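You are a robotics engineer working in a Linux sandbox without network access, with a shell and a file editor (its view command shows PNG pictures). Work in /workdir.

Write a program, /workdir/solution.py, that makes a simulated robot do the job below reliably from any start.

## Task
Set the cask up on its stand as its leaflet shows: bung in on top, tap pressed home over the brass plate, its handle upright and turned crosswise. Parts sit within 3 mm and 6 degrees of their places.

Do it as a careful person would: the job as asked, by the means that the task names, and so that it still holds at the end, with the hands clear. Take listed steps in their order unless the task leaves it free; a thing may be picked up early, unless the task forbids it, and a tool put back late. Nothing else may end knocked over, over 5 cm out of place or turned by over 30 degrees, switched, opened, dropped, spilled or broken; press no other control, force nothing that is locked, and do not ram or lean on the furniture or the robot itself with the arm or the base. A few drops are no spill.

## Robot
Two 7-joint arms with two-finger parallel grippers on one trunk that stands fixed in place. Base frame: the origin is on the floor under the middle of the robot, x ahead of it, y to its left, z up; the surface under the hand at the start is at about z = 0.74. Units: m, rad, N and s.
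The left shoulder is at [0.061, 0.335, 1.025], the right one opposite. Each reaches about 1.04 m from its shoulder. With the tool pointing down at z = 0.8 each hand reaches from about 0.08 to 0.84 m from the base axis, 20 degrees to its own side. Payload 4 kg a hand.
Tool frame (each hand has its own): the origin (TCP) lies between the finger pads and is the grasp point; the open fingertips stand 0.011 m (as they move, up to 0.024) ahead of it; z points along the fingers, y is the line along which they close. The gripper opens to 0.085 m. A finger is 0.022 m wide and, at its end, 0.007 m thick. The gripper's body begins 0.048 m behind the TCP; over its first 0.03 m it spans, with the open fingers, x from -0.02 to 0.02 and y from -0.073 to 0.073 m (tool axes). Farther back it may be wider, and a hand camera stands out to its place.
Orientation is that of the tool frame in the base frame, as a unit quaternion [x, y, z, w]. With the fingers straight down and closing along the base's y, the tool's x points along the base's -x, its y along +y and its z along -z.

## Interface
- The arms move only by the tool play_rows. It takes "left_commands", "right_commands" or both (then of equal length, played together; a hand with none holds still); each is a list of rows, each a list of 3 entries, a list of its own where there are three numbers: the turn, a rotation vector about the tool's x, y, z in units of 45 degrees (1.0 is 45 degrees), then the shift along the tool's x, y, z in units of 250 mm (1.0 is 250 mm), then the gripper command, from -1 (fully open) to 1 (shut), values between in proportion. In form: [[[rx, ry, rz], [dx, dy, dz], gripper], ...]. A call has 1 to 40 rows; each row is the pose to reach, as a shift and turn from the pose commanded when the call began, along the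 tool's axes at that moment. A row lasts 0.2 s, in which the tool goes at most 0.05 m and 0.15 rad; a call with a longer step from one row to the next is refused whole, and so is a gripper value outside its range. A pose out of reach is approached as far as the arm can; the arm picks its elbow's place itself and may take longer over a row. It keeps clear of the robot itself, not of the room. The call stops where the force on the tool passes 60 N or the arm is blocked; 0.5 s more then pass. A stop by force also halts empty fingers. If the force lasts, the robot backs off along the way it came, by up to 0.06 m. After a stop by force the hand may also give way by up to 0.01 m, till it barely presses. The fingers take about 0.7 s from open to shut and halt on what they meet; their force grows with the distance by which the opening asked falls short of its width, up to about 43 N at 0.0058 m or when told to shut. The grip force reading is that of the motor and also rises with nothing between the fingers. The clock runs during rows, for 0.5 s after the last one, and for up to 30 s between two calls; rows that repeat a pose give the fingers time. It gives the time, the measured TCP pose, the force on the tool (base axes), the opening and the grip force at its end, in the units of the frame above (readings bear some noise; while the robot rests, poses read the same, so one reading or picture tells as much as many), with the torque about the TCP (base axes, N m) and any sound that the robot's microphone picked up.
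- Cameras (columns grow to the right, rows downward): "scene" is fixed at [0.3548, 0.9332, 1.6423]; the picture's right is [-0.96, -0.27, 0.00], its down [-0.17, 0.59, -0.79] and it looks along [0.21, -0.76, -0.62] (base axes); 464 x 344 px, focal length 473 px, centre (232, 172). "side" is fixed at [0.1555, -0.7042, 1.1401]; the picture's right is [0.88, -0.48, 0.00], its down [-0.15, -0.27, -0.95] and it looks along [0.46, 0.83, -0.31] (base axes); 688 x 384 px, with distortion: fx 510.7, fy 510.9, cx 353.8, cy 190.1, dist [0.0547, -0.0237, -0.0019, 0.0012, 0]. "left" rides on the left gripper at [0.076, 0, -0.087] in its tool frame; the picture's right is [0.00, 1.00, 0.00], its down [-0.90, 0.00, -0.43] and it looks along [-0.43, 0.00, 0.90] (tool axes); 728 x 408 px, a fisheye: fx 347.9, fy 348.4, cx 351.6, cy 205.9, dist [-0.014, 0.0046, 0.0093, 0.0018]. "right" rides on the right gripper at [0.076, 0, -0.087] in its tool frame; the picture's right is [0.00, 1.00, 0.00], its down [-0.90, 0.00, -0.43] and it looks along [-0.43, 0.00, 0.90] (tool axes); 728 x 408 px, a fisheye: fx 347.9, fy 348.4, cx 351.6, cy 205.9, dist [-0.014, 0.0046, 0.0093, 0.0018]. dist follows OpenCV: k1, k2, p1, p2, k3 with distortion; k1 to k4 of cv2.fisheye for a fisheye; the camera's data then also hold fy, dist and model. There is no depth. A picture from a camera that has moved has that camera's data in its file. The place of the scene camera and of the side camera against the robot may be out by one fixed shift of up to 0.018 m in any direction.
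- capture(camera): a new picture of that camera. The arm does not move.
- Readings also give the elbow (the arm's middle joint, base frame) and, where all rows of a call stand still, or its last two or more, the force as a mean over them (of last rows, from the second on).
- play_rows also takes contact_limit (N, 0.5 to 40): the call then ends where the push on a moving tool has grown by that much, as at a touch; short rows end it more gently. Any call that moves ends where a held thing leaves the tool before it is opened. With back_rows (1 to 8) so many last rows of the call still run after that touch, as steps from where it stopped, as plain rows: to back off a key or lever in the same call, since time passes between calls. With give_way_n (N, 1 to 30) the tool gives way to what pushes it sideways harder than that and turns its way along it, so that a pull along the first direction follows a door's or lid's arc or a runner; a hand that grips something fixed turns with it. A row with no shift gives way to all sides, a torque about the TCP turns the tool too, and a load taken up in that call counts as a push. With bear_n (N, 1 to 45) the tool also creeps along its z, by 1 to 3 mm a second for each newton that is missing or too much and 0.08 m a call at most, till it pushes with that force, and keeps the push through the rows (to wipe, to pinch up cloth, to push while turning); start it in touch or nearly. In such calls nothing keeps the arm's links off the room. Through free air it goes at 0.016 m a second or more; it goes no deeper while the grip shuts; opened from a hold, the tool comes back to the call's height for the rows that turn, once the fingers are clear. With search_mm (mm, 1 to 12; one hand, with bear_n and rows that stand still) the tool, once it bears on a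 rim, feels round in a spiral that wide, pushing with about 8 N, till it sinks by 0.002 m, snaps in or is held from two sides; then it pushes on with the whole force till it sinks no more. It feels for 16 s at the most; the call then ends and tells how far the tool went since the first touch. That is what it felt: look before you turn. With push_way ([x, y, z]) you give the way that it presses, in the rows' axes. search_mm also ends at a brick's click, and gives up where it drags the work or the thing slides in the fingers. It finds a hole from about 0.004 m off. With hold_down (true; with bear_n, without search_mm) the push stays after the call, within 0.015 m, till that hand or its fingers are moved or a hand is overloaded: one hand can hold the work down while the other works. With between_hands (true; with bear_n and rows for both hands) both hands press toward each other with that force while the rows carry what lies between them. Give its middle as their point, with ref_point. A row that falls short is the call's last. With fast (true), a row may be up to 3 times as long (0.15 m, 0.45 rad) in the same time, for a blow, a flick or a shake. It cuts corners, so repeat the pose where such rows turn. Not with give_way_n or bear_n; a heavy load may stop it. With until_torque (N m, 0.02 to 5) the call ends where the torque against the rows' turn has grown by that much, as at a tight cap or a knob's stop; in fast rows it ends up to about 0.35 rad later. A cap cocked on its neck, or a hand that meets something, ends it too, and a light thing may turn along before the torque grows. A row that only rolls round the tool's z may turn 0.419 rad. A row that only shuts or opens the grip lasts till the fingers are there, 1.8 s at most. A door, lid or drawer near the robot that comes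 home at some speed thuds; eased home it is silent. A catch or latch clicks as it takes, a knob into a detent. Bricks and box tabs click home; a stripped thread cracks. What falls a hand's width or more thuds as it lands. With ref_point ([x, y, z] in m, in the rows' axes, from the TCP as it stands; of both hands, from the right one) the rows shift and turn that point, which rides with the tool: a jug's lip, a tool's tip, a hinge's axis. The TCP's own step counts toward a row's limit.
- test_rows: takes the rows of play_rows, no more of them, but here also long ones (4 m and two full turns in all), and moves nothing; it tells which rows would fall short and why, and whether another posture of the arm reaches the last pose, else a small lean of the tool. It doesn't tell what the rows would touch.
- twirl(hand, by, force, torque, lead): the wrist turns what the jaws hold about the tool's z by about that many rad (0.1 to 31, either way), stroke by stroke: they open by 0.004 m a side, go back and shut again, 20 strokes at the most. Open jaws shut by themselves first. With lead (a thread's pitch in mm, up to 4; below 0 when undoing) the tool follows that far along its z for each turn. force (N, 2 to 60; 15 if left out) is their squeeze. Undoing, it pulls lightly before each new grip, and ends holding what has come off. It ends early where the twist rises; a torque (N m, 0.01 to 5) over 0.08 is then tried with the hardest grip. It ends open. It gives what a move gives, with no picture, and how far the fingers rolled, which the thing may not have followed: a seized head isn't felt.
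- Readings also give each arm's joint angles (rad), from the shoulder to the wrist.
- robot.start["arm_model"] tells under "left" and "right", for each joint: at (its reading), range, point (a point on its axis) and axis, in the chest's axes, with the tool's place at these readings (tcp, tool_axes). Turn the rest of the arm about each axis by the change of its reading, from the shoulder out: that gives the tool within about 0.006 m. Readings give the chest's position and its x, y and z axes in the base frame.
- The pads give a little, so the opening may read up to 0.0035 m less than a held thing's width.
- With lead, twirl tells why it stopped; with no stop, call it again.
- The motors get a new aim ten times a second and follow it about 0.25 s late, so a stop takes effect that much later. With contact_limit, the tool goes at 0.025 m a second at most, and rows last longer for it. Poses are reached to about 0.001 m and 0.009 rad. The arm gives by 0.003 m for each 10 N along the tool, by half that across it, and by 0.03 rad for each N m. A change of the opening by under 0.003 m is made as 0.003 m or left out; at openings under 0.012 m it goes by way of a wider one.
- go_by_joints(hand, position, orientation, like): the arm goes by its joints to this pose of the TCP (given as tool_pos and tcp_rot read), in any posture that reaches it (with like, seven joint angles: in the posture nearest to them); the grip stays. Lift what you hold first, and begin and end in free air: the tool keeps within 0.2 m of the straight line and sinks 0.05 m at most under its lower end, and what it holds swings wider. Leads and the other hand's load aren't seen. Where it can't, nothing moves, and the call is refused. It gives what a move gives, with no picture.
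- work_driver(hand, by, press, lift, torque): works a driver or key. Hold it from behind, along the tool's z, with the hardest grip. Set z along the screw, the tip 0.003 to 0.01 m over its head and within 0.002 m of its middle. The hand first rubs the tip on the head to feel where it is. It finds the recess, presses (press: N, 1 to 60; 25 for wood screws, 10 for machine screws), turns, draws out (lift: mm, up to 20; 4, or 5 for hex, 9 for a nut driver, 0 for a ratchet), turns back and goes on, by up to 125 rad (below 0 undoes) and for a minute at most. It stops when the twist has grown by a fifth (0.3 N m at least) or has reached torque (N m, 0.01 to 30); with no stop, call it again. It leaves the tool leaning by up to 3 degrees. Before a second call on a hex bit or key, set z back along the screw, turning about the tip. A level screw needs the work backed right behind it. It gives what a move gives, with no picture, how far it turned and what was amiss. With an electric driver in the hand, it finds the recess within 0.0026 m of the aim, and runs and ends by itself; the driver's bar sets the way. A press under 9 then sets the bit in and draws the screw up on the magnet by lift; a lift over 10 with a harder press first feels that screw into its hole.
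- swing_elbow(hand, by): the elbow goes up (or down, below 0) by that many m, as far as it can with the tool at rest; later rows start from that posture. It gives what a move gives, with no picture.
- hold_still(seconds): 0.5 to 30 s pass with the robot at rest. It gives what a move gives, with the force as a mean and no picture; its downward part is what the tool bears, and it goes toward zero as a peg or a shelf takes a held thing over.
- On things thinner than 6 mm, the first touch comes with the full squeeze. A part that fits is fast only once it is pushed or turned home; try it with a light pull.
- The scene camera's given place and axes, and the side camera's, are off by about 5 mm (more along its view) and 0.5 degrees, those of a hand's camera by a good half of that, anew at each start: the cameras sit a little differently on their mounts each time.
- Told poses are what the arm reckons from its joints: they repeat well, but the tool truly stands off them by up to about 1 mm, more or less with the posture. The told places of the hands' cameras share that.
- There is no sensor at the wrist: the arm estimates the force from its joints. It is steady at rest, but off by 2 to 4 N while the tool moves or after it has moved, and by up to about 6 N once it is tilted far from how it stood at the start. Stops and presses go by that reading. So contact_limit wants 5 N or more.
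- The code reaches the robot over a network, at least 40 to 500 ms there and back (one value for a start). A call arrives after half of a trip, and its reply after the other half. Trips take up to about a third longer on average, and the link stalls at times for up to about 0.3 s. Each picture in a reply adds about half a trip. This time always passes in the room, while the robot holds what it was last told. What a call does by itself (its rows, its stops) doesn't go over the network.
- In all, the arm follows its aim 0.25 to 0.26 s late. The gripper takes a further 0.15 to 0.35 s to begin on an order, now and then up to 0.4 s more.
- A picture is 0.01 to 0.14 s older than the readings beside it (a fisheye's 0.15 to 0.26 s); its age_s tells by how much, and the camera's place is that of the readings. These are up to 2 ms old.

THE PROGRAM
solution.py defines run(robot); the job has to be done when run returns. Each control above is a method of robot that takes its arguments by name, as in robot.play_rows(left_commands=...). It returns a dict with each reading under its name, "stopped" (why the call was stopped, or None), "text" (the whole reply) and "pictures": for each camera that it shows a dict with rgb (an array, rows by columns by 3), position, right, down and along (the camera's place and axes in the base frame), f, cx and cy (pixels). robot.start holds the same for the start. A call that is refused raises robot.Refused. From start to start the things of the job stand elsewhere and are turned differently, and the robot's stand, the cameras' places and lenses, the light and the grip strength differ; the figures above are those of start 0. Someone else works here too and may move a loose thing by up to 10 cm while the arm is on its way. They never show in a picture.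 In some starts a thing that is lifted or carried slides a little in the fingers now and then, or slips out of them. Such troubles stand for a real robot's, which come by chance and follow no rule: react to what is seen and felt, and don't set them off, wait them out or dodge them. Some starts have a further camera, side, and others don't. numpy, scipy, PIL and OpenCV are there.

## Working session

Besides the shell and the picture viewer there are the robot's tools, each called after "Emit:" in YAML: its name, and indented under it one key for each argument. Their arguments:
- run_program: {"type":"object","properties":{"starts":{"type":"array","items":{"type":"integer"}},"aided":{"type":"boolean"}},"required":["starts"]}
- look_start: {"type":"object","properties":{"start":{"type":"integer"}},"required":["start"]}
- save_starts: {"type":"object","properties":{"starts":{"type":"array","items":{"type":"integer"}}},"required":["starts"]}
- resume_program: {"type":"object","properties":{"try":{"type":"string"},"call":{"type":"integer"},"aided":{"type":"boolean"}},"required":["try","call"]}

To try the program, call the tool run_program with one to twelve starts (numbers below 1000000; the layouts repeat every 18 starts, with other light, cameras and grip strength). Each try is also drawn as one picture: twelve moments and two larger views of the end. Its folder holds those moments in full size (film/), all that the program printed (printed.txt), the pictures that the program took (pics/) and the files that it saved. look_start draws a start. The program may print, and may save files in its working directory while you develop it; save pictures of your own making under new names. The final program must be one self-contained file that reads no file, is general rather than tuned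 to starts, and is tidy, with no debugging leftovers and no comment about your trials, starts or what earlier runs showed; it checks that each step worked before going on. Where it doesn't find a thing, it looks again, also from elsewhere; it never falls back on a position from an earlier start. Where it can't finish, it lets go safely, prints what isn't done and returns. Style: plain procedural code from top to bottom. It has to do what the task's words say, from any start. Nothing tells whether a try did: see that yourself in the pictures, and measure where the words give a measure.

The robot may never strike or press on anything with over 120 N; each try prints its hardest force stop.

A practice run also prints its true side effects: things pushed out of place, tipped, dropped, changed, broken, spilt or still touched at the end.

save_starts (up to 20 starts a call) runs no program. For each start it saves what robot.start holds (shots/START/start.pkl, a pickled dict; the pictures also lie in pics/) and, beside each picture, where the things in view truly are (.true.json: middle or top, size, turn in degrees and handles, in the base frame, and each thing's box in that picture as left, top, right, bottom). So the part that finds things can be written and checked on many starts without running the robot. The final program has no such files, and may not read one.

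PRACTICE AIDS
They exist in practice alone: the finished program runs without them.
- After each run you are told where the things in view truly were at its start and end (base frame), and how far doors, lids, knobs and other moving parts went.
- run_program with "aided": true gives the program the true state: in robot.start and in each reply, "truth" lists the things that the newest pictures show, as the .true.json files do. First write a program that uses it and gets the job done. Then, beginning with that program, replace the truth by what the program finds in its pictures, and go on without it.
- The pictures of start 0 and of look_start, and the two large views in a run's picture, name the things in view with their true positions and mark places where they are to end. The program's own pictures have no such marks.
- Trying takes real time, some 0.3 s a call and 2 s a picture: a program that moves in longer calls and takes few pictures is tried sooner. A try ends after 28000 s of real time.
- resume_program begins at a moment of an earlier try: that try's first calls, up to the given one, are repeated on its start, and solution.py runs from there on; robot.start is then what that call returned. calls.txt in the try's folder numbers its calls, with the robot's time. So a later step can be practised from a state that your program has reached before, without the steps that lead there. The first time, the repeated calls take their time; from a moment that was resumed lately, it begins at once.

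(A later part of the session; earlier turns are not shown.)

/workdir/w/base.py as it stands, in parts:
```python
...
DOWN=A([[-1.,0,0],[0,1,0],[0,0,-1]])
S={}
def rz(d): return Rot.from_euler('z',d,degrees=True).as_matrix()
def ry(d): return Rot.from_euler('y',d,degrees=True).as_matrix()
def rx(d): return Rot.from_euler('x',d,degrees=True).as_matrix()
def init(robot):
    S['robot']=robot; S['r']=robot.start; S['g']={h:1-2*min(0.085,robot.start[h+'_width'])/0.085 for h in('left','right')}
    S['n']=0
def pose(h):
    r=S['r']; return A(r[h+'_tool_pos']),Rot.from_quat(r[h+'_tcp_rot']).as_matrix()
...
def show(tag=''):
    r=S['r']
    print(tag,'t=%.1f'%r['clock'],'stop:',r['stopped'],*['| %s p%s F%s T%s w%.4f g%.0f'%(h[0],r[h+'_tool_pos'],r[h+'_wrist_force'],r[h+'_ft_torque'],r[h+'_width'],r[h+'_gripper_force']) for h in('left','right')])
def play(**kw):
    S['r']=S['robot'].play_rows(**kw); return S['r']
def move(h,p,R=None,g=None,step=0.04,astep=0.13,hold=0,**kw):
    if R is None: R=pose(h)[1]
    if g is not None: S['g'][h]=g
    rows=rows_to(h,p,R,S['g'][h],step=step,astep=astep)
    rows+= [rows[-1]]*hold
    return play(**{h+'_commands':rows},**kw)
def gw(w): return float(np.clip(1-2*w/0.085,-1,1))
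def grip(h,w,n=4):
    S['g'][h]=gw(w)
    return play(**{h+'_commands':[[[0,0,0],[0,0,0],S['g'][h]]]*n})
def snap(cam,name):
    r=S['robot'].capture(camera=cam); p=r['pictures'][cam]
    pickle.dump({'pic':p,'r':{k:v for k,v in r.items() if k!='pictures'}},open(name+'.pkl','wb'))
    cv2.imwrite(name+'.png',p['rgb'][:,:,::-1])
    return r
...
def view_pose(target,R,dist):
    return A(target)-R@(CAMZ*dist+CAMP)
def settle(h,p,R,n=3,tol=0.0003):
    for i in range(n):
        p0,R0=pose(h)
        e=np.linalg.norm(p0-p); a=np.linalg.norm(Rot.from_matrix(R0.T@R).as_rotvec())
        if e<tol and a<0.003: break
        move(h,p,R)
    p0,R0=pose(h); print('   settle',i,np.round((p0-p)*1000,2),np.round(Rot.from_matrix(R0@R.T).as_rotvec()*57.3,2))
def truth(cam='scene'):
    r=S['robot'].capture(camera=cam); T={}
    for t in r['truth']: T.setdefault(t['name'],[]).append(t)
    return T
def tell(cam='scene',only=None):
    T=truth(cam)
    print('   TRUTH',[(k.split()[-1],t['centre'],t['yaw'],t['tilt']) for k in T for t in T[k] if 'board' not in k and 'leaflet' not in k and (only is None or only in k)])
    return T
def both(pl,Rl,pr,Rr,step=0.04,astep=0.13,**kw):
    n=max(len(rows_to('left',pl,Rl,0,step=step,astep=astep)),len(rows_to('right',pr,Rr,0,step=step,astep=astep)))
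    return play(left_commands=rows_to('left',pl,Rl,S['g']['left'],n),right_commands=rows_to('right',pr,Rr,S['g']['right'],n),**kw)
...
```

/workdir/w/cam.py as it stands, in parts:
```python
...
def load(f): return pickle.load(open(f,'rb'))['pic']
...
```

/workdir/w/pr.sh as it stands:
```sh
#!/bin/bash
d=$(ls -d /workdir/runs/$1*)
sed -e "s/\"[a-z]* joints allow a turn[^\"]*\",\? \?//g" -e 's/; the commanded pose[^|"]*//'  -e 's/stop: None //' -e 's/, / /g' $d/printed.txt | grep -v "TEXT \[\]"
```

Emit:
resume_program:
  try: "007_start7"
  call: 161
  aided: true

```text
start 7: the program ran to its end; ended at 183 s after 33 calls; force stops 0; side effects: cask barrel is still touched; cask tap is still touched; picture: runs/008_start7/film.png
truly, at the start (base frame, m): cask cradle middle [0.539, -0.15, 0.781], turned -90.0 degrees; cask cradle middle [0.614, -0.15, 0.781], turned -90.0 degrees; small oak cask middle [0.509, 0.27, 0.803], turned -90.0 degrees; tap handle middle [0.554, -0.23, 0.775], turned 157.0 degrees; wooden bung middle [0.345, -0.153, 0.765], turned 37.0 degrees; wooden cask tap middle [0.42, -0.11, 0.761], turned -90.0 degrees; cask plinth middle [0.509, 0.05, 0.759], turned -90.0 degrees; cask work board middle [0.509, 0.05, 0.756], turned -90.0 degrees; cask leaflet middle [0.842, -0.033, 0.873], turned -81.0 degrees
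truly, at the end (base frame, m): cask cradle middle [0.498, 0.054, 0.786], turned -90.0 degrees; cask cradle middle [0.577, 0.055, 0.786], turned -90.0 degrees; small oak cask middle [0.537, 0.054, 0.849], turned -90.0 degrees; tap handle middle [0.554, -0.23, 0.775], turned 157.0 degrees; wooden bung middle [0.345, -0.153, 0.765], turned 37.0 degrees; wooden cask tap middle [0.459, 0.053, 0.847], turned -90.0 degrees; cask plinth middle [0.507, 0.054, 0.759], turned -90.0 degrees; cask work board middle [0.509, 0.05, 0.756], turned -90.0 degrees; cask leaflet middle [0.842, -0.033, 0.873], turned -81.0 degrees
relax [0.6272, 0.0619, 0.859] [4.2, 2.1, -0.6] [0.439, 0.0536, 0.8649] [-3.4, -0.3, -1.0] None [[0.54, 0.054, 0.848], [0.46, 0.053, 0.848]] []
pull [0.6267, 0.0616, 0.859] [3.0, 2.1, -0.2] [0.4381, 0.0534, 0.8652] [-1.5, 0.0, -2.1] None [[0.539, 0.054, 0.848], [0.46, 0.053, 0.848]] []
pull [0.625, 0.0609, 0.8585] [1.2, 1.8, 0.4] [0.436, 0.0533, 0.865] [1.3, 0.5, -1.8] None [[0.537, 0.054, 0.848], [0.457, 0.053, 0.848]] []
pull [0.6248, 0.0607, 0.8583] [0.6, 1.6, 0.2] [0.4324, 0.0528, 0.865] [2.5, 2.0, -1.8] None [[0.537, 0.053, 0.848], [0.454, 0.053, 0.847]] []
back [0.6266, 0.061, 0.8584] [2.9, 0.3, -1.1] [0.4379, 0.0531, 0.8647] [-5.0, -0.4, 0.5] None [[0.539, 0.054, 0.848], [0.459, 0.053, 0.847]] []
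load [0.6261, 0.0644, 0.86] [18.3, -3.0, -3.2] [0.4389, 0.0544, 0.8651] [-24.3, -4.6, 5.0] None [[0.539, 0.055, 0.848], [0.46, 0.054, 0.847]] []
push [0.6255, 0.0654, 0.8611] [25.4, -0.4, -3.6] [0.4395, 0.0552, 0.8649] [-26.3, -4.7, 2.8] None [[0.538, 0.057, 0.849], [0.46, 0.055, 0.848]] ['heard: snap']
push [0.6256, 0.0662, 0.8615] [29.4, -2.2, -3.0] [0.4398, 0.0555, 0.8648] [-31.0, -4.9, 3.7] None [[0.539, 0.057, 0.849], [0.46, 0.056, 0.848]] []
push [0.6252, 0.0666, 0.8628] [31.9, -0.3, -3.0] [0.4402, 0.0557, 0.8642] [-33.0, -5.8, 4.9] None [[0.538, 0.058, 0.85], [0.46, 0.056, 0.847]] []
push [0.6249, 0.0664, 0.8632] [31.9, 0.3, -2.3] [0.4404, 0.0558, 0.8641] [-33.2, -5.1, 4.4] None [[0.538, 0.058, 0.85], [0.46, 0.056, 0.847]] []
push [0.6246, 0.066, 0.8635] [30.8, 1.3, -3.1] [0.4404, 0.056, 0.8639] [-33.4, -4.5, 4.3] None [[0.538, 0.057, 0.85], [0.46, 0.056, 0.847]] []
relax [0.626, 0.0602, 0.8587] [2.9, 1.0, 1.0] [0.4401, 0.0535, 0.8639] [-1.1, 2.4, -3.0] None [[0.538, 0.054, 0.849], [0.46, 0.054, 0.847]] []
pull [0.6247, 0.0597, 0.8575] [1.0, 0.1, -1.1] [0.4386, 0.0532, 0.8639] [-0.7, 3.2, -3.0] None [[0.537, 0.054, 0.849], [0.459, 0.053, 0.847]] []
pull [0.6244, 0.0596, 0.8572] [-0.6, 0.8, -0.2] [0.4363, 0.053, 0.8637] [3.2, 2.6, -3.6] None [[0.534, 0.054, 0.849], [0.456, 0.053, 0.847]] []
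pull [0.6246, 0.0597, 0.8574] [-0.6, 0.8, -0.2] [0.4326, 0.0529, 0.8639] [1.9, 2.2, -3.4] None [[0.531, 0.054, 0.849], [0.453, 0.053, 0.847]] []
back [0.6252, 0.0598, 0.8574] [0.9, -0.1, -1.4] [0.4392, 0.0534, 0.8641] [-5.6, -0.2, -1.5] None [[0.537, 0.054, 0.849], [0.459, 0.053, 0.847]] []
```

```bash
cd /workdir; cat > w/kin.py <<'E'
import numpy as np, pickle
from scipy.spatial.transform import Rotation as Rot
A=np.array
M=pickle.load(open('/workdir/shots/7/start.pkl','rb'))['arm_model']
CH=A([0,0,1.0248])
def fk(h,q):
    m=M[h]; R=np.eye(3); t=np.zeros(3); P=[];Z=[]
    for i in range(7):
        p=R@A(m['point'][i])+t; a=R@A(m['axis'][i]); a/=np.linalg.norm(a)
        P.append(p+CH); Z.append(a)
        Q=Rot.from_rotvec(a*(q[i]-m['at'][i])).as_matrix()
        R=Q@R; t=Q@(t-p)+p
    return R@A(m['tcp'])+t+CH,R@A(m['tool_axes']).T,A(P),A(Z)
def tau(h,q,F,at=None):
    p,R,P,Z=fk(h,q)
    if at is None: at=p
    return A([Z[i]@np.cross(at-P[i],F) for i in range(7)])
E
python3 -c "
import sys; sys.path.insert(0,'w')
from kin import *
np.set_printoptions(precision=3,suppress=True)
r=pickle.load(open('runs/008_start7/t8.pkl','rb'))['r']
for h in('left','right'):
    q=r[h+'_joint angles']; p,R,P,Z=fk(h,q); print(h,q,p,r[h+'_tool_pos'],r[h+'_tcp_rot'],r[h+'_ft_torque'],r[h+'_elbow']); print(tau(h,q,A(r[h+'_wrist_force']))+Z@A(r[h+'_ft_torque']))
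for f in('b2','b3'):
  r=pickle.load(open('runs/007_start7/%s.pkl'%f,'rb'))['r']
  for h in('left','right'): print(h,r[h+'_joint angles'],r[h+'_tcp_rot'])
print(r.keys())
"
```

```text
Traceback (most recent call last):
  File "<string>", line 7, in <module>
    q=r[h+'_joint angles']; p,R,P,Z=fk(h,q); print(h,q,p,r[h+'_tool_pos'],r[h+'_tcp_rot'],r[h+'_ft_torque'],r[h+'_elbow']); print(tau(h,q,A(r[h+'_wrist_force']))+Z@A(r[h+'_ft_torque']))
      ~^^^^^^^^^^^^^^^^^^^
KeyError: 'left_joint angles'
```

```bash
cd /workdir; sed -i "s/'r':{k:v for k,v in r.items() if k!='pictures'}}/'r':{k:v for k,v in S['r'].items() if k!='pictures'},'truth':r.get('truth')}/" w/base.py; cat > w/e3.py <<'E'
def run(robot):
    init(robot); S['g']['right']=1
    snap('right','a0'); snap('side','a0s')
    def step(a,b,n=3):
        pl,L=pose('left'); pr,R=pose('right')
        play(left_commands=[[[0,0,0],(L.T@A([a,0,0])*k/n/0.25).tolist(),S['g']['left']] for k in range(1,n+1)],right_commands=[[[0,0,0],(R.T@A([b,0,0])*k/n/0.25).tolist(),1] for k in range(1,n+1)])
    step(0,0.005); show(); snap('right','a1')
    step(0,0.005); show(); snap('right','a2')
    step(-0.005,0); show(); snap('right','a3')
    step(-0.005,0); show(); snap('right','a4'); tell('right')
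E
cat w/base.py w/e3.py > solution.py
```

```text
(no output)
```

Emit:
resume_program:
  try: "008_start7"
  call: 182
  aided: true

```text
start 7: the program ran to its end; ended at 181 s after 11 calls; force stops 0; side effects: cask barrel is still touched; cask tap is still touched; picture: runs/009_start7/film.png
truly, at the start (base frame, m): cask cradle middle [0.539, -0.15, 0.781], turned -90.0 degrees; cask cradle middle [0.614, -0.15, 0.781], turned -90.0 degrees; small oak cask middle [0.509, 0.27, 0.803], turned -90.0 degrees; tap handle middle [0.554, -0.23, 0.775], turned 157.0 degrees; wooden bung middle [0.345, -0.153, 0.765], turned 37.0 degrees; wooden cask tap middle [0.42, -0.11, 0.761], turned -90.0 degrees; cask plinth middle [0.509, 0.05, 0.759], turned -90.0 degrees; cask work board middle [0.509, 0.05, 0.756], turned -90.0 degrees; cask leaflet middle [0.842, -0.033, 0.873], turned -81.0 degrees
truly, at the end (base frame, m): cask cradle middle [0.497, 0.055, 0.786], turned -90.0 degrees; cask cradle middle [0.577, 0.055, 0.786], turned -90.0 degrees; small oak cask middle [0.536, 0.055, 0.849], turned -90.0 degrees; tap handle middle [0.554, -0.23, 0.775], turned 157.0 degrees; wooden bung middle [0.345, -0.153, 0.765], turned 37.0 degrees; wooden cask tap middle [0.458, 0.056, 0.846], turned -90.0 degrees; cask plinth middle [0.507, 0.055, 0.759], turned -90.0 degrees; cask work board middle [0.509, 0.05, 0.756], turned -90.0 degrees; cask leaflet middle [0.842, -0.033, 0.873], turned -81.0 degrees
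 t=176.4 stop: None | l p[0.6247, 0.0658, 0.8636] F[30.6, 0.7, -2.5] T[0.25, -0.92, -0.08] w0.0765 g0 | r p[0.4412, 0.0566, 0.864] F[-32.8, -6.7, 6.0] T[-0.16, 0.68, 0.34] w0.0219 g44
 t=177.6 stop: None | l p[0.6253, 0.0659, 0.8635] F[30.9, 0.9, -2.5] T[0.25, -0.97, -0.21] w0.0765 g0 | r p[0.4423, 0.057, 0.8641] F[-33.1, -8.6, 6.5] T[-0.09, 0.69, 0.46] w0.0219 g44
 t=179.3 stop: stopped in row 3 (right hand): the arm was blocked; the commanded pose is now the measured one | l p[0.6239, 0.0651, 0.8645] F[-1.1, -0.7, -0.8] T[0.21, -0.19, 0.08] w0.0765 g0 | r p[0.441, 0.0557, 0.8631] F[-1.6, -0.8, -0.3] T[-0.25, 0.25, 0.0] w0.0219 g44
 t=180.6 stop: None | l p[0.6222, 0.0662, 0.865] F[4.3, -0.9, -0.9] T[0.27, -0.36, 0.05] w0.0765 g0 | r p[0.4396, 0.0557, 0.863] F[-3.6, -4.1, 0.9] T[0.02, 0.37, 0.14] w0.0219 g44
   TRUTH [('cradle', [0.497, 0.055, 0.786], -90.0, 2), ('cradle', [0.577, 0.055, 0.786], -90.0, 0), ('cask', [0.536, 0.055, 0.849], -90.0, 92), ('handle', [0.554, -0.23, 0.775], 157.0, 0), ('bung', [0.345, -0.153, 0.765], 37.0, 0), ('tap', [0.458, 0.056, 0.846], -90.0, 92), ('plinth', [0.507, 0.055, 0.759], -90.0, 0)]
```

```bash
cd /workdir; python3 -c "
import sys; sys.path.insert(0,'w')
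from kin import *
np.set_printoptions(precision=3,suppress=True)
for i in range(5):
  r=pickle.load(open('runs/009_start7/a%d.pkl'%i,'rb'))['r']
  for h in('left','right'):
    q=r[h+'_joint angles']; p,R,P,Z=fk(h,q); print(h,q,r[h+'_tcp_rot'],'tau',tau(h,q,A(r[h+'_wrist_force']))+Z@A(r[h+'_ft_torque']))
"
```

```text
left [-0.253, 1.1, -0.925, 1.218, 0.222, 0.976, 2.801] [0.015, 0.953, -0.3, -0.035] tau [ -8.821  -4.281   4.319 -15.372   4.014  -9.258   0.515]
right [0.403, 0.829, -0.806, 1.499, 0.785, 1.077, 1.738] [-0.006, 0.998, -0.005, 0.063] tau [11.516  3.552 -9.726 12.27  -8.729  3.242  0.375]
left [-0.257, 1.098, -0.927, 1.223, 0.223, 0.967, 2.805] [0.016, 0.953, -0.301, -0.033] tau [ -8.376  -4.549   3.874 -15.36    3.873  -9.276   0.575]
right [0.4, 0.836, -0.806, 1.482, 0.766, 1.087, 1.752] [-0.002, 0.998, -0.004, 0.055] tau [10.471  2.96  -9.132 12.356 -8.693  4.048  0.361]
left [-0.255, 1.098, -0.927, 1.223, 0.223, 0.967, 2.806] [0.017, 0.953, -0.301, -0.031] tau [ -8.473  -4.655   3.936 -15.47    4.024  -9.301   0.709]
right [0.396, 0.841, -0.806, 1.468, 0.75, 1.094, 1.768] [0.0, 0.999, -0.003, 0.048] tau [ 9.993  2.845 -8.718 12.923 -8.628  4.764  0.47 ]
left [-0.262, 1.087, -0.93, 1.248, 0.232, 0.939, 2.805] [0.019, 0.953, -0.3, -0.023] tau [0.606 0.343 0.085 0.638 0.118 0.175 0.032]
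right [0.387, 0.852, -0.824, 1.463, 0.754, 1.112, 1.763] [0.003, 0.999, -0.005, 0.042] tau [ 0.312  0.764 -0.049  1.126 -0.563  0.633  0.024]
left [-0.267, 1.084, -0.934, 1.262, 0.232, 0.93, 2.803] [0.019, 0.953, -0.301, -0.022] tau [-0.683 -0.618  0.535 -2.137  0.722 -1.49   0.151]
right [0.389, 0.85, -0.824, 1.468, 0.757, 1.108, 1.759] [0.001, 0.999, -0.005, 0.043] tau [-0.025  0.679  0.002  2.359 -1.005  1.493  0.142]
```

```bash
cd /workdir; cat > w/post.py <<'E'
import sys; sys.path.insert(0,'w')
from base import *
np.set_printoptions(precision=2,suppress=True)
def elbows(h,W):
    Sh=A([0.06,0.335 if h=='left' else -0.335,1.025]); d=W-Sh; D=np.linalg.norm(d); u=d/D
    if D>0.725 or D<0.26: return
    a=(0.4208**2-0.3143**2+D*D)/(2*D); r=np.sqrt(0.4208**2-a*a)
    up=A([0,0,1.])-u*u[2]; up/=np.linalg.norm(up); out=np.cross(up,u)*(1 if h=='left' else -1)
    for psi in range(-30,121,15):
        yield psi,Sh+a*u+r*(np.cos(np.radians(psi))*up+np.sin(np.radians(psi))*out)
def fmax(h,tip,z,F):
    W=tip-0.322*z; o={}
    for psi,E in elbows(h,W) or []:
        f=(W-E)/0.3143; a6=np.cross(f,z); s=np.linalg.norm(a6); a6/=s
        if np.arccos(f@z)>2.0: continue
        Mx=np.cross(tip-W,F); G=np.cross(0.14*z,[0,0,-19.])
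        o[psi]=int(min(99,*[(8.9-np.sign(a@Mx)*(a@G))/abs(a@Mx) for a in(f,a6)]))
    return o
for B in[(0.409,0),(0.459,-0.05),(0.459,0.1),(0.559,0),(0.559,0.15)]:
    print('B',B)
    for side,fw in[(0,8),(35,8),(60,8),(75,8),(60,20),(75,25)]:
        z=(rx(-side)@ry(fw)@DOWN)[:,2]
        print('  L',side,fw,list(fmax('left',A([B[0]+0.105,B[1],0.848]),z,A([1,0,0.])).values()))
    for fw,side in[(10,0),(30,0),(40,0),(30,20)]:
        z=(rx(side)@ry(-fw)@DOWN)[:,2]
        print('  R',fw,side,list(fmax('right',A([B[0]-0.07,B[1],0.848]),z,A([-1,0,0.])).values()))
print(list(range(-30,121,15)))
E
python3 w/post.py
```

```text
B (0.409, 0)
  L 0 8 [27, 29, 31, 36, 35, 31, 29, 28, 28, 29]
  L 35 8 [28, 27, 26, 26, 28, 33, 43, 36, 30, 27, 26]
  L 60 8 [37, 36, 34, 31, 28, 26, 27, 32, 40, 39, 32]
  L 75 8 [35, 34, 35, 39, 36, 30, 27, 26, 29, 34, 39]
  L 60 20 [32, 31, 30, 28, 27, 26, 28, 30, 34, 39, 35]
  L 75 25 [37, 36, 34, 32, 30, 28, 28, 28, 30, 32, 35]
  R 10 0 [29, 37, 49, 39, 34, 31, 30, 31, 32]
  R 30 0 [59, 77, 57, 44, 39, 37, 36, 35]
  R 40 0 [99, 44, 37, 35, 34, 34, 33, 34]
  R 30 20 [95, 41, 27, 27, 28, 29, 30, 31, 32]
B (0.459, -0.05)
  L 0 8 [29, 30, 32, 35, 37, 34, 32, 31, 31, 32]
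  L 35 8 [26, 26, 26, 27, 29, 33, 40, 36, 31, 28, 27]
  L 60 8 [31, 31, 30, 28, 27, 26, 27, 31, 37, 40, 33]
  L 75 8 [35, 36, 36, 34, 31, 28, 26, 26, 29, 33, 37]
  L 60 20 [28, 28, 27, 27, 26, 27, 28, 30, 33, 36, 39]
  L 75 25 [31, 30, 30, 29, 28, 28, 28, 28, 29, 31, 33]
  R 10 0 [27, 31, 49, 42, 35, 31, 29, 28, 29]
  R 30 0 [34, 99, 59, 47, 43, 41, 39, 40]
  R 40 0 [42, 35, 35, 34, 35, 35, 36, 36]
  R 30 20 [69, 71, 28, 27, 29, 31, 33, 35, 37]
B (0.459, 0.1)
  L 0 8 [26, 27, 28, 31, 35, 36, 32, 30, 30, 31]
  L 35 8 [29, 28, 27, 26, 27, 29, 34, 40, 33, 30, 29]
  L 60 8 [36, 34, 32, 29, 27, 26, 26, 29, 32, 37, 36]
  L 75 8 [37, 36, 38, 34, 30, 28, 26, 26, 28, 30, 33]
  L 60 20 [32, 30, 29, 28, 27, 26, 27, 29, 31, 33, 36]
  L 75 25 [33, 32, 30, 29, 28, 28, 28, 29, 30, 32]
  R 10 0 [32, 41, 40, 34, 31, 28, 28, 28, 29, 31]
  R 30 0 [63, 54, 46, 40, 37, 35, 34, 35, 36]
  R 40 0 [77, 65, 55, 47, 44, 43, 44, 44]
  R 30 20 [30, 30, 31, 32, 33, 34, 36, 38, 40]
B (0.559, 0)
  L 0 8 []
  L 35 8 [26, 26, 26, 27, 28, 30, 32, 35, 38, 36, 34]
  L 60 8 [27, 27, 27, 26, 26, 26, 27, 29, 31, 33, 35]
  L 75 8 [28, 29, 28, 28, 27, 26, 26, 26, 27, 29, 30]
  L 60 20 [26, 26, 26, 27, 27, 27, 28, 28, 29, 29, 30]
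  L 75 25 []
  R 10 0 [27, 31, 40, 40, 33, 29, 27, 26, 27, 28]
  R 30 0 [32, 92, 61, 46, 38, 33, 31, 30, 31]
  R 40 0 [99, 61, 49, 47, 47, 41, 38, 37]
  R 30 20 [57, 99, 27, 33, 38, 42, 40, 33, 31, 30]
B (0.559, 0.15)
  L 0 8 [26, 27, 27, 28, 30, 31, 33, 35, 35, 36]
  L 35 8 [27, 26, 26, 26, 27, 28, 29, 31, 33, 35, 37]
  L 60 8 [29, 28, 27, 27, 26, 26, 26, 27, 29, 30, 32]
  L 75 8 [29, 29, 28, 28, 27, 26, 26, 26, 27, 28, 29]
  L 60 20 [27, 27, 26, 26, 26, 27, 27, 27, 28, 28, 29]
  L 75 25 []
  R 10 0 [33, 39, 37, 32, 29, 28, 26, 26, 27, 28]
  R 30 0 [50, 48, 40, 35, 32, 30, 28, 28, 29]
  R 40 0 [68, 56, 48, 42, 37, 35, 33, 33, 33]
  R 30 20 [27, 61, 69, 50, 47, 44, 36, 32, 30, 29, 30]
[-30, -15, 0, 15, 30, 45, 60, 75, 90, 105, 120]
```

```bash
cd /workdir; cat >> w/base.py <<'E'
def heard(): return [l for l in S['r']['text'].split('\n') if l.startswith('heard')]
def sh(tag,names=('small oak cask','wooden cask tap','cask plinth'),cam='right'):
    r=S['r']; T=truth(cam); print(tag,r['left_tool_pos'],r['left_wrist_force'],r['right_tool_pos'],r['right_wrist_force'],(r['stopped'] or '')[:60],[(T[n][0]['centre'],T[n][0]['yaw'],T[n][0]['tilt']) for n in names if n in T],*heard())
def step(a,b,n=3):
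    pl,L=pose('left'); pr,R=pose('right')
    play(left_commands=[[[0,0,0],(L.T@A(a)*k/n/0.25).tolist(),S['g']['left']] for k in range(1,n+1)],right_commands=[[[0,0,0],(R.T@A(b)*k/n/0.25).tolist(),S['g']['right']] for k in range(1,n+1)])
E
cat > w/e3.py <<'E'
def run(robot):
    init(robot)
    k=A([0.537,0.053,0.848]); tp=A([0.42,-0.11,0.761])
    Rt=ry(-20)@DOWN; Rb=ry(5)@DOWN
    S['g']={'left':gw(0.045),'right':gw(0.045)}
    b=k+[0.05,0,0.044+0.021]
    both(b+[0,0,0.08],Rb,tp+[-0.03,0,0.1],Rt)
    g=tp+[-0.0235,0,0.0185]
    move('right',g,Rt,step=0.01); settle('right',g,Rt); grip('right',0,3)
    off=pose('right')[0]-tp
    move('right',g+[0,0,0.09],Rt,step=0.02)
    q=k+[-0.070-0.029-0.004,0,0]+off
    move('right',q-[0.02,0,0],Rt,step=0.02)
    move('right',q,Rt,step=0.01); settle('right',q,Rt,5)
    move('left',b+[0,0,0.008],Rb,step=0.02); sh('above')
    move('left',b-[0,0,0.008],Rb,step=0.002,contact_limit=6); sh('touch')
    step([0,0,-0.008],[0,0,0]); sh('hold'); snap('side','s0'); snap('left','l0')
    move('right',q+[0.026,0,0],Rt,step=0.002,contact_limit=8); sh('in')
    bx=pose('left')[0]
    for i in range(12):
        step([np.clip(2*(bx[0]-pose('left')[0][0]),-0.004,0),0,0],[0.003,0,0]); sh('push')
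        if S['r']['right_wrist_force'][0]<-47 or S['r']['stopped']: break
    snap('right','t7'); print(S['r']['right_joint angles'])
    move('right',pose('right')[0]-[0.003*(i+1),0,0],step=0.004); sh('relax')
    grip('right',0.04,3); sh('open')
    both(pose('left')[0]+[0,0.1,0.12],DOWN,pose('right')[0]+[-0.04,0,0.06],Rt,step=0.01); sh('away'); snap('right','t8')
E
cat w/base.py w/e3.py > solution.py
```

```text
(no output)
```

Emit:
resume_program:
  try: "006_start7"
  call: 103
  aided: true

```text
start 7: the program ran to its end; ended at 167 s after 56 calls; force stops 0; side effects: none; picture: runs/010_start7/film.png
truly, at the start (base frame, m): cask cradle middle [0.539, -0.15, 0.781], turned -90.0 degrees; cask cradle middle [0.614, -0.15, 0.781], turned -90.0 degrees; small oak cask middle [0.509, 0.27, 0.803], turned -90.0 degrees; tap handle middle [0.554, -0.23, 0.775], turned 157.0 degrees; wooden bung middle [0.345, -0.153, 0.765], turned 37.0 degrees; wooden cask tap middle [0.42, -0.11, 0.761], turned -90.0 degrees; cask plinth middle [0.509, 0.05, 0.759], turned -90.0 degrees; cask work board middle [0.509, 0.05, 0.756], turned -90.0 degrees; cask leaflet middle [0.842, -0.033, 0.873], turned -81.0 degrees
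truly, at the end (base frame, m): cask cradle middle [0.497, 0.053, 0.786], turned -90.0 degrees; cask cradle middle [0.578, 0.053, 0.786], turned -90.0 degrees; small oak cask middle [0.559, 0.053, 0.847], turned -90.0 degrees; tap handle middle [0.554, -0.23, 0.775], turned 157.0 degrees; wooden bung middle [0.345, -0.153, 0.765], turned 37.0 degrees; wooden cask tap middle [0.447, 0.052, 0.779], turned -90.0 degrees; cask plinth middle [0.508, 0.054, 0.759], turned -90.0 degrees; cask work board middle [0.509, 0.05, 0.756], turned -90.0 degrees; cask leaflet middle [0.842, -0.033, 0.873], turned -81.0 degrees
90.0, 90), ([0.456, 0.053, 0.848], -90.0, 89), ([0.507, 0.054, 0.759], -90.0, 0)]
push [0.5871, 0.0519, 0.9167] [0.5, 1.6, 0.3] [0.4351, 0.0531, 0.8672] [-2.9, 0.9, 2.2]  [([0.538, 0.053, 0.848], -90.0, 90), ([0.459, 0.053, 0.848], -90.0, 89), ([0.507, 0.054, 0.759], -90.0, 0)]
push [0.5872, 0.0519, 0.9168] [0.5, 1.4, 0.3] [0.4369, 0.0534, 0.8672] [-4.9, 0.6, 1.5]  [([0.54, 0.053, 0.848], -90.0, 90), ([0.461, 0.053, 0.848], -90.0, 89), ([0.507, 0.054, 0.759], -90.0, 0)]
push [0.5872, 0.052, 0.917] [0.7, 1.8, 0.6] [0.4398, 0.0533, 0.8674] [-3.5, 1.0, 2.6]  [([0.543, 0.053, 0.848], -90.0, 90), ([0.464, 0.053, 0.848], -90.0, 89), ([0.507, 0.054, 0.759], -90.0, 0)]
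push [0.5872, 0.0518, 0.9172] [-0.2, 0.6, 1.0] [0.4428, 0.0533, 0.8673] [-5.0, 0.4, 1.7]  [([0.546, 0.053, 0.848], -90.0, 90), ([0.466, 0.053, 0.848], -90.0, 89), ([0.507, 0.054, 0.759], -90.0, 0)]
push [0.5873, 0.0518, 0.9174] [0.4, 0.3, 1.8] [0.445, 0.0533, 0.8672] [-4.3, 0.1, 2.4]  [([0.548, 0.053, 0.848], -90.0, 90), ([0.469, 0.053, 0.848], -90.0, 89), ([0.507, 0.054, 0.759], -90.0, 0)]
push [0.5874, 0.0518, 0.9176] [1.5, -0.2, 1.9] [0.4479, 0.0534, 0.8672] [-7.3, -1.3, 4.4]  [([0.551, 0.053, 0.848], -90.0, 90), ([0.471, 0.053, 0.848], -90.0, 89), ([0.507, 0.054, 0.759], -90.0, 0)]
push [0.5875, 0.052, 0.9179] [1.6, -0.1, 2.4] [0.4505, 0.0534, 0.8666] [-5.5, -0.3, 1.1]  [([0.553, 0.053, 0.848], -90.0, 91), ([0.474, 0.053, 0.847], -90.0, 89), ([0.508, 0.054, 0.759], -90.0, 0)]
push [0.5863, 0.0521, 0.9179] [0.3, 0.1, 2.6] [0.4543, 0.0527, 0.8663] [-3.3, 0.4, 0.5]  [([0.558, 0.053, 0.847], -90.0, 91), ([0.478, 0.053, 0.847], -90.0, 89), ([0.508, 0.054, 0.759], -90.0, 0)]
push [0.5864, 0.0521, 0.9178] [0.4, -0.3, 3.3] [0.4576, 0.0534, 0.8666] [-5.7, 0.0, 2.1]  [([0.561, 0.053, 0.848], -90.0, 91), ([0.481, 0.053, 0.847], -90.0, 89), ([0.508, 0.054, 0.759], -90.0, 0)]
[0.506, 0.738, -0.67, 1.649, 0.972, 0.925, 1.51]
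relax [0.5859, 0.052, 0.9175] [-0.1, -0.9, 2.4] [0.4242, 0.0531, 0.8667] [1.8, 1.0, -0.4]  [([0.56, 0.053, 0.848], -90.0, 91), ([0.448, 0.053, 0.847], -90.0, 89), ([0.508, 0.054, 0.759], -90.0, 0)]
open [0.586, 0.052, 0.9175] [-0.3, -1.1, 2.3] [0.4239, 0.0533, 0.8666] [1.7, 0.9, -0.7]  [([0.56, 0.053, 0.848], -90.0, 91), ([0.447, 0.052, 0.779], -90.0, 90), ([0.508, 0.054, 0.759], -90.0, 0)]
away [0.5856, 0.1525, 1.0365] [-0.8, -1.1, -0.7] [0.3834, 0.0534, 0.9266] [0.2, -0.3, -0.6]  [([0.559, 0.053, 0.847], -90.0, 93), ([0.447, 0.052, 0.779], -90.0, 90), ([0.508, 0.054, 0.759], -90.0, 0)]
```

```bash
cd /workdir; w/pr.sh 010 | head -12; tail -1 runs/010*/calls.txt
```

```text
   settle 2 [ 0.4 -0.1  0. ] [-0.31 -0.04  0.41]
   settle 4 [ 0.3 -0.2 -0.1] [ 0.02  0.08 -0.11]
above [0.5871 0.0536 0.9211] [0.1 -0.4 0.8] [0.4111 0.0528 0.8664] [-0.3 -0.3 -2.7]  [([0.537 0.053 0.848] -90.0 90) ([0.435 0.053 0.847] -90.0 89) ([0.507 0.054 0.759] -90.0 0)]
touch [0.5875 0.0523 0.9163] [-0.9 0.6 2.0] [0.411 0.0527 0.8664] [-0.3 -0.2 -2.8] stopped in row 6 (left hand): the force on the tool changed  [([0.537 0.053 0.848] -90.0 90) ([0.435 0.053 0.847] -90.0 88) ([0.507 0.054 0.759] -90.0 0)]
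hold [0.5873 0.0518 0.9168] [-1.9 0.1 13.2] [0.4109 0.0527 0.8665] [-0.2 -0.3 -2.7]  [([0.537 0.053 0.848] -90.0 90) ([0.435 0.053 0.847] -90.0 89) ([0.507 0.054 0.759] -90.0 0)]
in [0.5872 0.0517 0.9175] [-0.9 0.4 1.6] [0.4244 0.0525 0.8674] [-1.1 0.0 -0.7] stopped in row 8 (right hand): the force on the tool changed [([0.537 0.053 0.848] -90.0 90) ([0.448 0.053 0.848] -90.0 89) ([0.507 0.054 0.759] -90.0 0)]
push [0.5873 0.0517 0.9175] [-0.6 0.6 1.6] [0.427 0.0532 0.8672] [-1.3 1.1 1.2]  [([0.537 0.053 0.848] -90.0 90) ([0.451 0.053 0.848] -90.0 89) ([0.507 0.054 0.759] -90.0 0)]
push [0.5871 0.0519 0.9165] [0.4 1.5 0.2] [0.4302 0.053 0.867] [-1.7 0.4 0.8]  [([0.538 0.053 0.848] -90.0 90) ([0.454 0.053 0.848] -90.0 89) ([0.507 0.054 0.759] -90.0 0)]
push [0.5872 0.0519 0.9167] [0.3 1.4 0.3] [0.4326 0.0532 0.8671] [-0.6 0.1 0.6]  [([0.538 0.053 0.848] -90.0 90) ([0.456 0.053 0.848] -90.0 89) ([0.507 0.054 0.759] -90.0 0)]
push [0.5871 0.0519 0.9167] [0.5 1.6 0.3] [0.4351 0.0531 0.8672] [-2.9 0.9 2.2]  [([0.538 0.053 0.848] -90.0 90) ([0.459 0.053 0.848] -90.0 89) ([0.507 0.054 0.759] -90.0 0)]
push [0.5872 0.0519 0.9168] [0.5 1.4 0.3] [0.4369 0.0534 0.8672] [-4.9 0.6 1.5]  [([0.54 0.053 0.848] -90.0 90) ([0.461 0.053 0.848] -90.0 89) ([0.507 0.054 0.759] -90.0 0)]
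push [0.5872 0.052 0.917] [0.7 1.8 0.6] [0.4398 0.0533 0.8674] [-3.5 1.0 2.6]  [([0.543 0.053 0.848] -90.0 90) ([0.464 0.053 0.848] -90.0 89) ([0.507 0.054 0.759] -90.0 0)]
159 166.9 s capture
```

```bash
cd /workdir; sed -n '116,128p' runs/010*/calls.txt | tr '\n' ';'; cat > w/e3.py <<'E'
def run(robot):
    init(robot); S['g']={'left':gw(0.045),'right':1}
    k=A([0.537,0.053,0.848]); tp=A([0.42,-0.11,0.761])
    Rt=ry(-20)@DOWN; Rb=ry(5)@DOWN
    sh('start'); q=pose('right')[0]
    play(left_commands=[[[0,0,0],[0,0,0],S['g']['left']]]*10,bear_n=35,hold_down=True); sh('hold'); snap('side','s0'); snap('left','l0')
    move('right',q+[0.012,0,0],Rt,step=0.002); sh('in')
    move('right',q+[0.024,0,0],Rt,step=0.002); sh('in')
    bx=pose('left')[0]
    for i in range(14):
        move('right',pose('right')[0]+[0.003,0,0],step=0.001); sh('push')
        if S['r']['right_wrist_force'][0]<-47 or S['r']['stopped'] or pose('left')[0][0]-bx[0]>0.006: break
    snap('right','t7'); print(S['r']['right_joint angles'])
E
cat w/base.py w/e3.py > solution.py
```

```text
116 135.7 s play_rows;117 136.4 s play_rows;118 137.8 s play_rows;119 137.8 s capture;120 139.7 s play_rows;121 139.7 s capture;122 141.5 s play_rows;123 141.6 s capture;124 141.7 s capture;125 141.7 s capture;126 143.9 s play_rows;127 144.0 s capture;128 145.2 s play_rows;
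```

Emit:
resume_program:
  try: "010_start7"
  call: 121
  aided: true

```text
start 7: the program ran to its end; ended at 159 s after 26 calls; force stops 0; side effects: cask barrel is still touched; cask tap is still touched; picture: runs/011_start7/film.png
truly, at the start (base frame, m): cask cradle middle [0.539, -0.15, 0.781], turned -90.0 degrees; cask cradle middle [0.614, -0.15, 0.781], turned -90.0 degrees; small oak cask middle [0.509, 0.27, 0.803], turned -90.0 degrees; tap handle middle [0.554, -0.23, 0.775], turned 157.0 degrees; wooden bung middle [0.345, -0.153, 0.765], turned 37.0 degrees; wooden cask tap middle [0.42, -0.11, 0.761], turned -90.0 degrees; cask plinth middle [0.509, 0.05, 0.759], turned -90.0 degrees; cask work board middle [0.509, 0.05, 0.756], turned -90.0 degrees; cask leaflet middle [0.842, -0.033, 0.873], turned -81.0 degrees
truly, at the end (base frame, m): cask cradle middle [0.499, 0.053, 0.786], turned -90.0 degrees; cask cradle middle [0.579, 0.053, 0.786], turned -90.0 degrees; small oak cask middle [0.545, 0.054, 0.848], turned -91.0 degrees; tap handle middle [0.554, -0.23, 0.775], turned 157.0 degrees; wooden bung middle [0.345, -0.153, 0.765], turned 37.0 degrees; wooden cask tap middle [0.466, 0.055, 0.848], turned -90.0 degrees; cask plinth middle [0.509, 0.054, 0.759], turned -90.0 degrees; cask work board middle [0.509, 0.05, 0.756], turned -90.0 degrees; cask leaflet middle [0.842, -0.033, 0.873], turned -81.0 degrees
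start [0.5874, 0.0523, 0.9162] [-0.9, 0.6, 0.8] [0.4111, 0.0528, 0.8667] [0.6, 0.6, -2.4]  [([0.537, 0.053, 0.848], -90.0, 90), ([0.435, 0.053, 0.848], -90.0, 90), ([0.507, 0.054, 0.759], -90.0, 0)]
hold [0.5879, 0.052, 0.9158] [-2.6, 3.7, 35.4] [0.4106, 0.0528, 0.867] [0.7, 0.7, -2.5]  [([0.538, 0.053, 0.848], -90.0, 89), ([0.434, 0.053, 0.849], -90.0, 90), ([0.507, 0.053, 0.759], -90.0, 0)]
in [0.5879, 0.0519, 0.9158] [-2.4, 3.6, 35.5] [0.4229, 0.0527, 0.8659] [-0.3, 0.0, -1.2]  [([0.538, 0.053, 0.848], -90.0, 90), ([0.447, 0.052, 0.848], -90.0, 90), ([0.507, 0.053, 0.759], -90.0, 0)]
in [0.5889, 0.0519, 0.9159] [-1.2, 2.3, 35.5] [0.4352, 0.0525, 0.8672] [0.4, 1.1, -2.0]  [([0.538, 0.053, 0.848], -90.0, 89), ([0.459, 0.053, 0.849], -90.0, 90), ([0.507, 0.053, 0.759], -90.0, 0)]
push [0.5894, 0.0516, 0.9159] [0.8, 1.8, 34.6] [0.4359, 0.0529, 0.8674] [-3.4, 1.1, -0.7]  [([0.539, 0.053, 0.848], -90.0, 89), ([0.46, 0.053, 0.849], -90.0, 90), ([0.507, 0.053, 0.759], -90.0, 0)]
push [0.5899, 0.0516, 0.9159] [1.4, 1.5, 34.5] [0.4363, 0.0533, 0.8677] [-9.2, -0.8, 3.0]  [([0.539, 0.053, 0.848], -90.0, 89), ([0.46, 0.053, 0.849], -90.0, 90), ([0.507, 0.053, 0.759], -90.0, 0)]
push [0.5906, 0.052, 0.9158] [3.2, 0.9, 33.8] [0.437, 0.0534, 0.868] [-13.3, -2.4, 3.3]  [([0.54, 0.053, 0.849], -90.0, 89), ([0.461, 0.053, 0.85], -90.0, 90), ([0.507, 0.053, 0.759], -90.0, 0)]
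push [0.591, 0.0519, 0.9158] [5.3, 1.1, 33.5] [0.4378, 0.0536, 0.8686] [-17.4, -3.6, 4.0]  [([0.54, 0.053, 0.849], -90.0, 88), ([0.461, 0.053, 0.85], -90.0, 90), ([0.508, 0.053, 0.759], -90.0, 0)]
push [0.5914, 0.0519, 0.9158] [6.3, 1.0, 33.4] [0.4382, 0.0539, 0.8686] [-20.0, -4.1, 5.5]  [([0.541, 0.053, 0.849], -90.0, 88), ([0.462, 0.054, 0.85], -90.0, 90), ([0.508, 0.053, 0.759], -90.0, 0)]
push [0.5922, 0.0522, 0.9158] [7.8, 0.8, 32.9] [0.4388, 0.0544, 0.8689] [-24.6, -4.7, 7.0]  [([0.542, 0.053, 0.849], -90.0, 88), ([0.463, 0.054, 0.85], -90.0, 90), ([0.508, 0.053, 0.759], -90.0, 0)]
push [0.5931, 0.0522, 0.9159] [9.2, 0.5, 32.7] [0.4399, 0.0542, 0.8688] [-28.0, -4.7, 7.9]  [([0.542, 0.053, 0.849], -90.0, 88), ([0.463, 0.054, 0.85], -90.0, 89), ([0.509, 0.054, 0.759], -90.0, 0)]
push [0.5936, 0.0526, 0.9163] [7.9, 2.1, 34.6] [0.4427, 0.0551, 0.8672] [-4.1, -0.1, -1.1] stopped in row 4 (left hand): the held thing left the tool;  [([0.545, 0.054, 0.848], -91.0, 90), ([0.466, 0.055, 0.849], -90.0, 90), ([0.509, 0.054, 0.759], -90.0, 0)]
[0.518, 0.737, -0.684, 1.651, 0.946, 0.948, 1.515]
```

```bash
cd /workdir; w/pr.sh 011 | head -8; tail -1 runs/011*/calls.txt
```

```text
start [0.5874 0.0523 0.9162] [-0.9 0.6 0.8] [0.4111 0.0528 0.8667] [0.6 0.6 -2.4]  [([0.537 0.053 0.848] -90.0 90) ([0.435 0.053 0.848] -90.0 90) ([0.507 0.054 0.759] -90.0 0)]
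hold [0.5879 0.052 0.9158] [-2.6 3.7 35.4] [0.4106 0.0528 0.867] [0.7 0.7 -2.5]  [([0.538 0.053 0.848] -90.0 89) ([0.434 0.053 0.849] -90.0 90) ([0.507 0.053 0.759] -90.0 0)]
in [0.5879 0.0519 0.9158] [-2.4 3.6 35.5] [0.4229 0.0527 0.8659] [-0.3 0.0 -1.2]  [([0.538 0.053 0.848] -90.0 90) ([0.447 0.052 0.848] -90.0 90) ([0.507 0.053 0.759] -90.0 0)]
in [0.5889 0.0519 0.9159] [-1.2 2.3 35.5] [0.4352 0.0525 0.8672] [0.4 1.1 -2.0]  [([0.538 0.053 0.848] -90.0 89) ([0.459 0.053 0.849] -90.0 90) ([0.507 0.053 0.759] -90.0 0)]
push [0.5894 0.0516 0.9159] [0.8 1.8 34.6] [0.4359 0.0529 0.8674] [-3.4 1.1 -0.7]  [([0.539 0.053 0.848] -90.0 89) ([0.46 0.053 0.849] -90.0 90) ([0.507 0.053 0.759] -90.0 0)]
push [0.5899 0.0516 0.9159] [1.4 1.5 34.5] [0.4363 0.0533 0.8677] [-9.2 -0.8 3.0]  [([0.539 0.053 0.848] -90.0 89) ([0.46 0.053 0.849] -90.0 90) ([0.507 0.053 0.759] -90.0 0)]
push [0.5906 0.052 0.9158] [3.2 0.9 33.8] [0.437 0.0534 0.868] [-13.3 -2.4 3.3]  [([0.54 0.053 0.849] -90.0 89) ([0.461 0.053 0.85] -90.0 90) ([0.507 0.053 0.759] -90.0 0)]
push [0.591 0.0519 0.9158] [5.3 1.1 33.5] [0.4378 0.0536 0.8686] [-17.4 -3.6 4.0]  [([0.54 0.053 0.849] -90.0 88) ([0.461 0.053 0.85] -90.0 90) ([0.508 0.053 0.759] -90.0 0)]
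147 158.9 s capture
```

```bash
cd /workdir; tail -1 runs/008*/calls.txt; cat > w/e3.py <<'E'
def run(robot):
    init(robot); S['g']={'left':gw(0.076),'right':1}
    h='right'
    step([0.01,0,0],[0,0,0]); grip(h,0.045,3)
    both(pose('left')[0]+[0.0,0.07,0.1],pose('left')[1],pose('right')[0]+[-0.03,0,0.07],pose(h)[1],step=0.01)
    move('left',[0.45,0.38,1.05],DOWN); snap(h,'t9'); T=tell(h)
    hd=A([0.554,-0.23,0.75]); bg=A([0.345,-0.153,0.75])
    tp=A(T['wooden cask tap'][0]['centre']); k=A(T['small oak cask'][0]['centre'])
    move(h,[0.42,-0.1,0.95])
    for i,yaw in enumerate((-23,-68)):
        R=rz(yaw)@ry(-30)@DOWN; move(h,view_pose(hd+[0,0,0.025],R,0.17),R,hold=1,g=-1); snap(h,'hv%d'%i)
    Y=rz(157-180-90)
    R=Y@ry(-10)@DOWN; off=A([-0.005,0,0.0555]); g=hd+Y@off
    move(h,g+[0,0,0.06],R,g=gw(0.06),hold=1); snap(h,'h0'); move(h,g,R,step=0.01); settle(h,g,R); snap(h,'h1'); grip(h,0,3); show('grip'); snap(h,'h2'); tell(h,'handle')
    move(h,g+[0,0,0.12],R,step=0.02)
    R=ry(-10)@DOWN; q=tp+[-0.0095,0,0.011+0.003]+off
    move(h,[q[0]-0.02,q[1],0.94],R,step=0.02); snap(h,'h3'); move(h,q,R,step=0.01); settle(h,q,R); snap(h,'h4')
    N=('tap handle','wooden cask tap','small oak cask'); sh('over',N)
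    for i in range(12):
        step([0,0,0],[0,0,-0.003]); sh('down',N)
        if S['r']['right_wrist_force'][2]>5: break
    snap(h,'h5')
    step([0,0,0],[0,0,0.003]); grip(h,0.055,3); move(h,pose(h)[0]+[-0.02,0,0.06],step=0.01); sh('left',N); snap(h,'h6')
    move(h,[0.42,-0.1,0.95],DOWN)
    R=rz(-90)@ry(-30)@DOWN; move(h,view_pose(bg+[0,0,0.02],R,0.18),R,hold=1,g=-1); snap(h,'bv0')
    R=DOWN; off=A([0,0,0.036]); g=bg+off
    move(h,g+[0,0,0.06],R,g=gw(0.06),hold=1); snap(h,'b0'); move(h,g,R,step=0.01); settle(h,g,R); grip(h,0,3); show('grip'); snap(h,'b2')
    move(h,g+[0,0,0.17],R,step=0.02); q=k+[0,0,0.053+0.003]+off
    move(h,[q[0],q[1],0.96],R,step=0.02); snap(h,'b3'); move(h,q,R,step=0.01); settle(h,q,R); snap(h,'b4')
    N=('wooden bung','small oak cask'); sh('over',N)
    for i in range(20):
        step([0,0,0],[0,0,-0.003]); sh('down',N)
        if S['r']['right_wrist_force'][2]>35: break
    snap(h,'b5'); step([0,0,0],[0,0,0.015]); grip(h,0.055,3); move(h,pose(h)[0]+[-0.0,0,0.06],step=0.01); snap(h,'b6'); snap('side','b6s')
E
cat w/base.py w/e3.py > solution.py
```

```text
194 182.7 s capture
```

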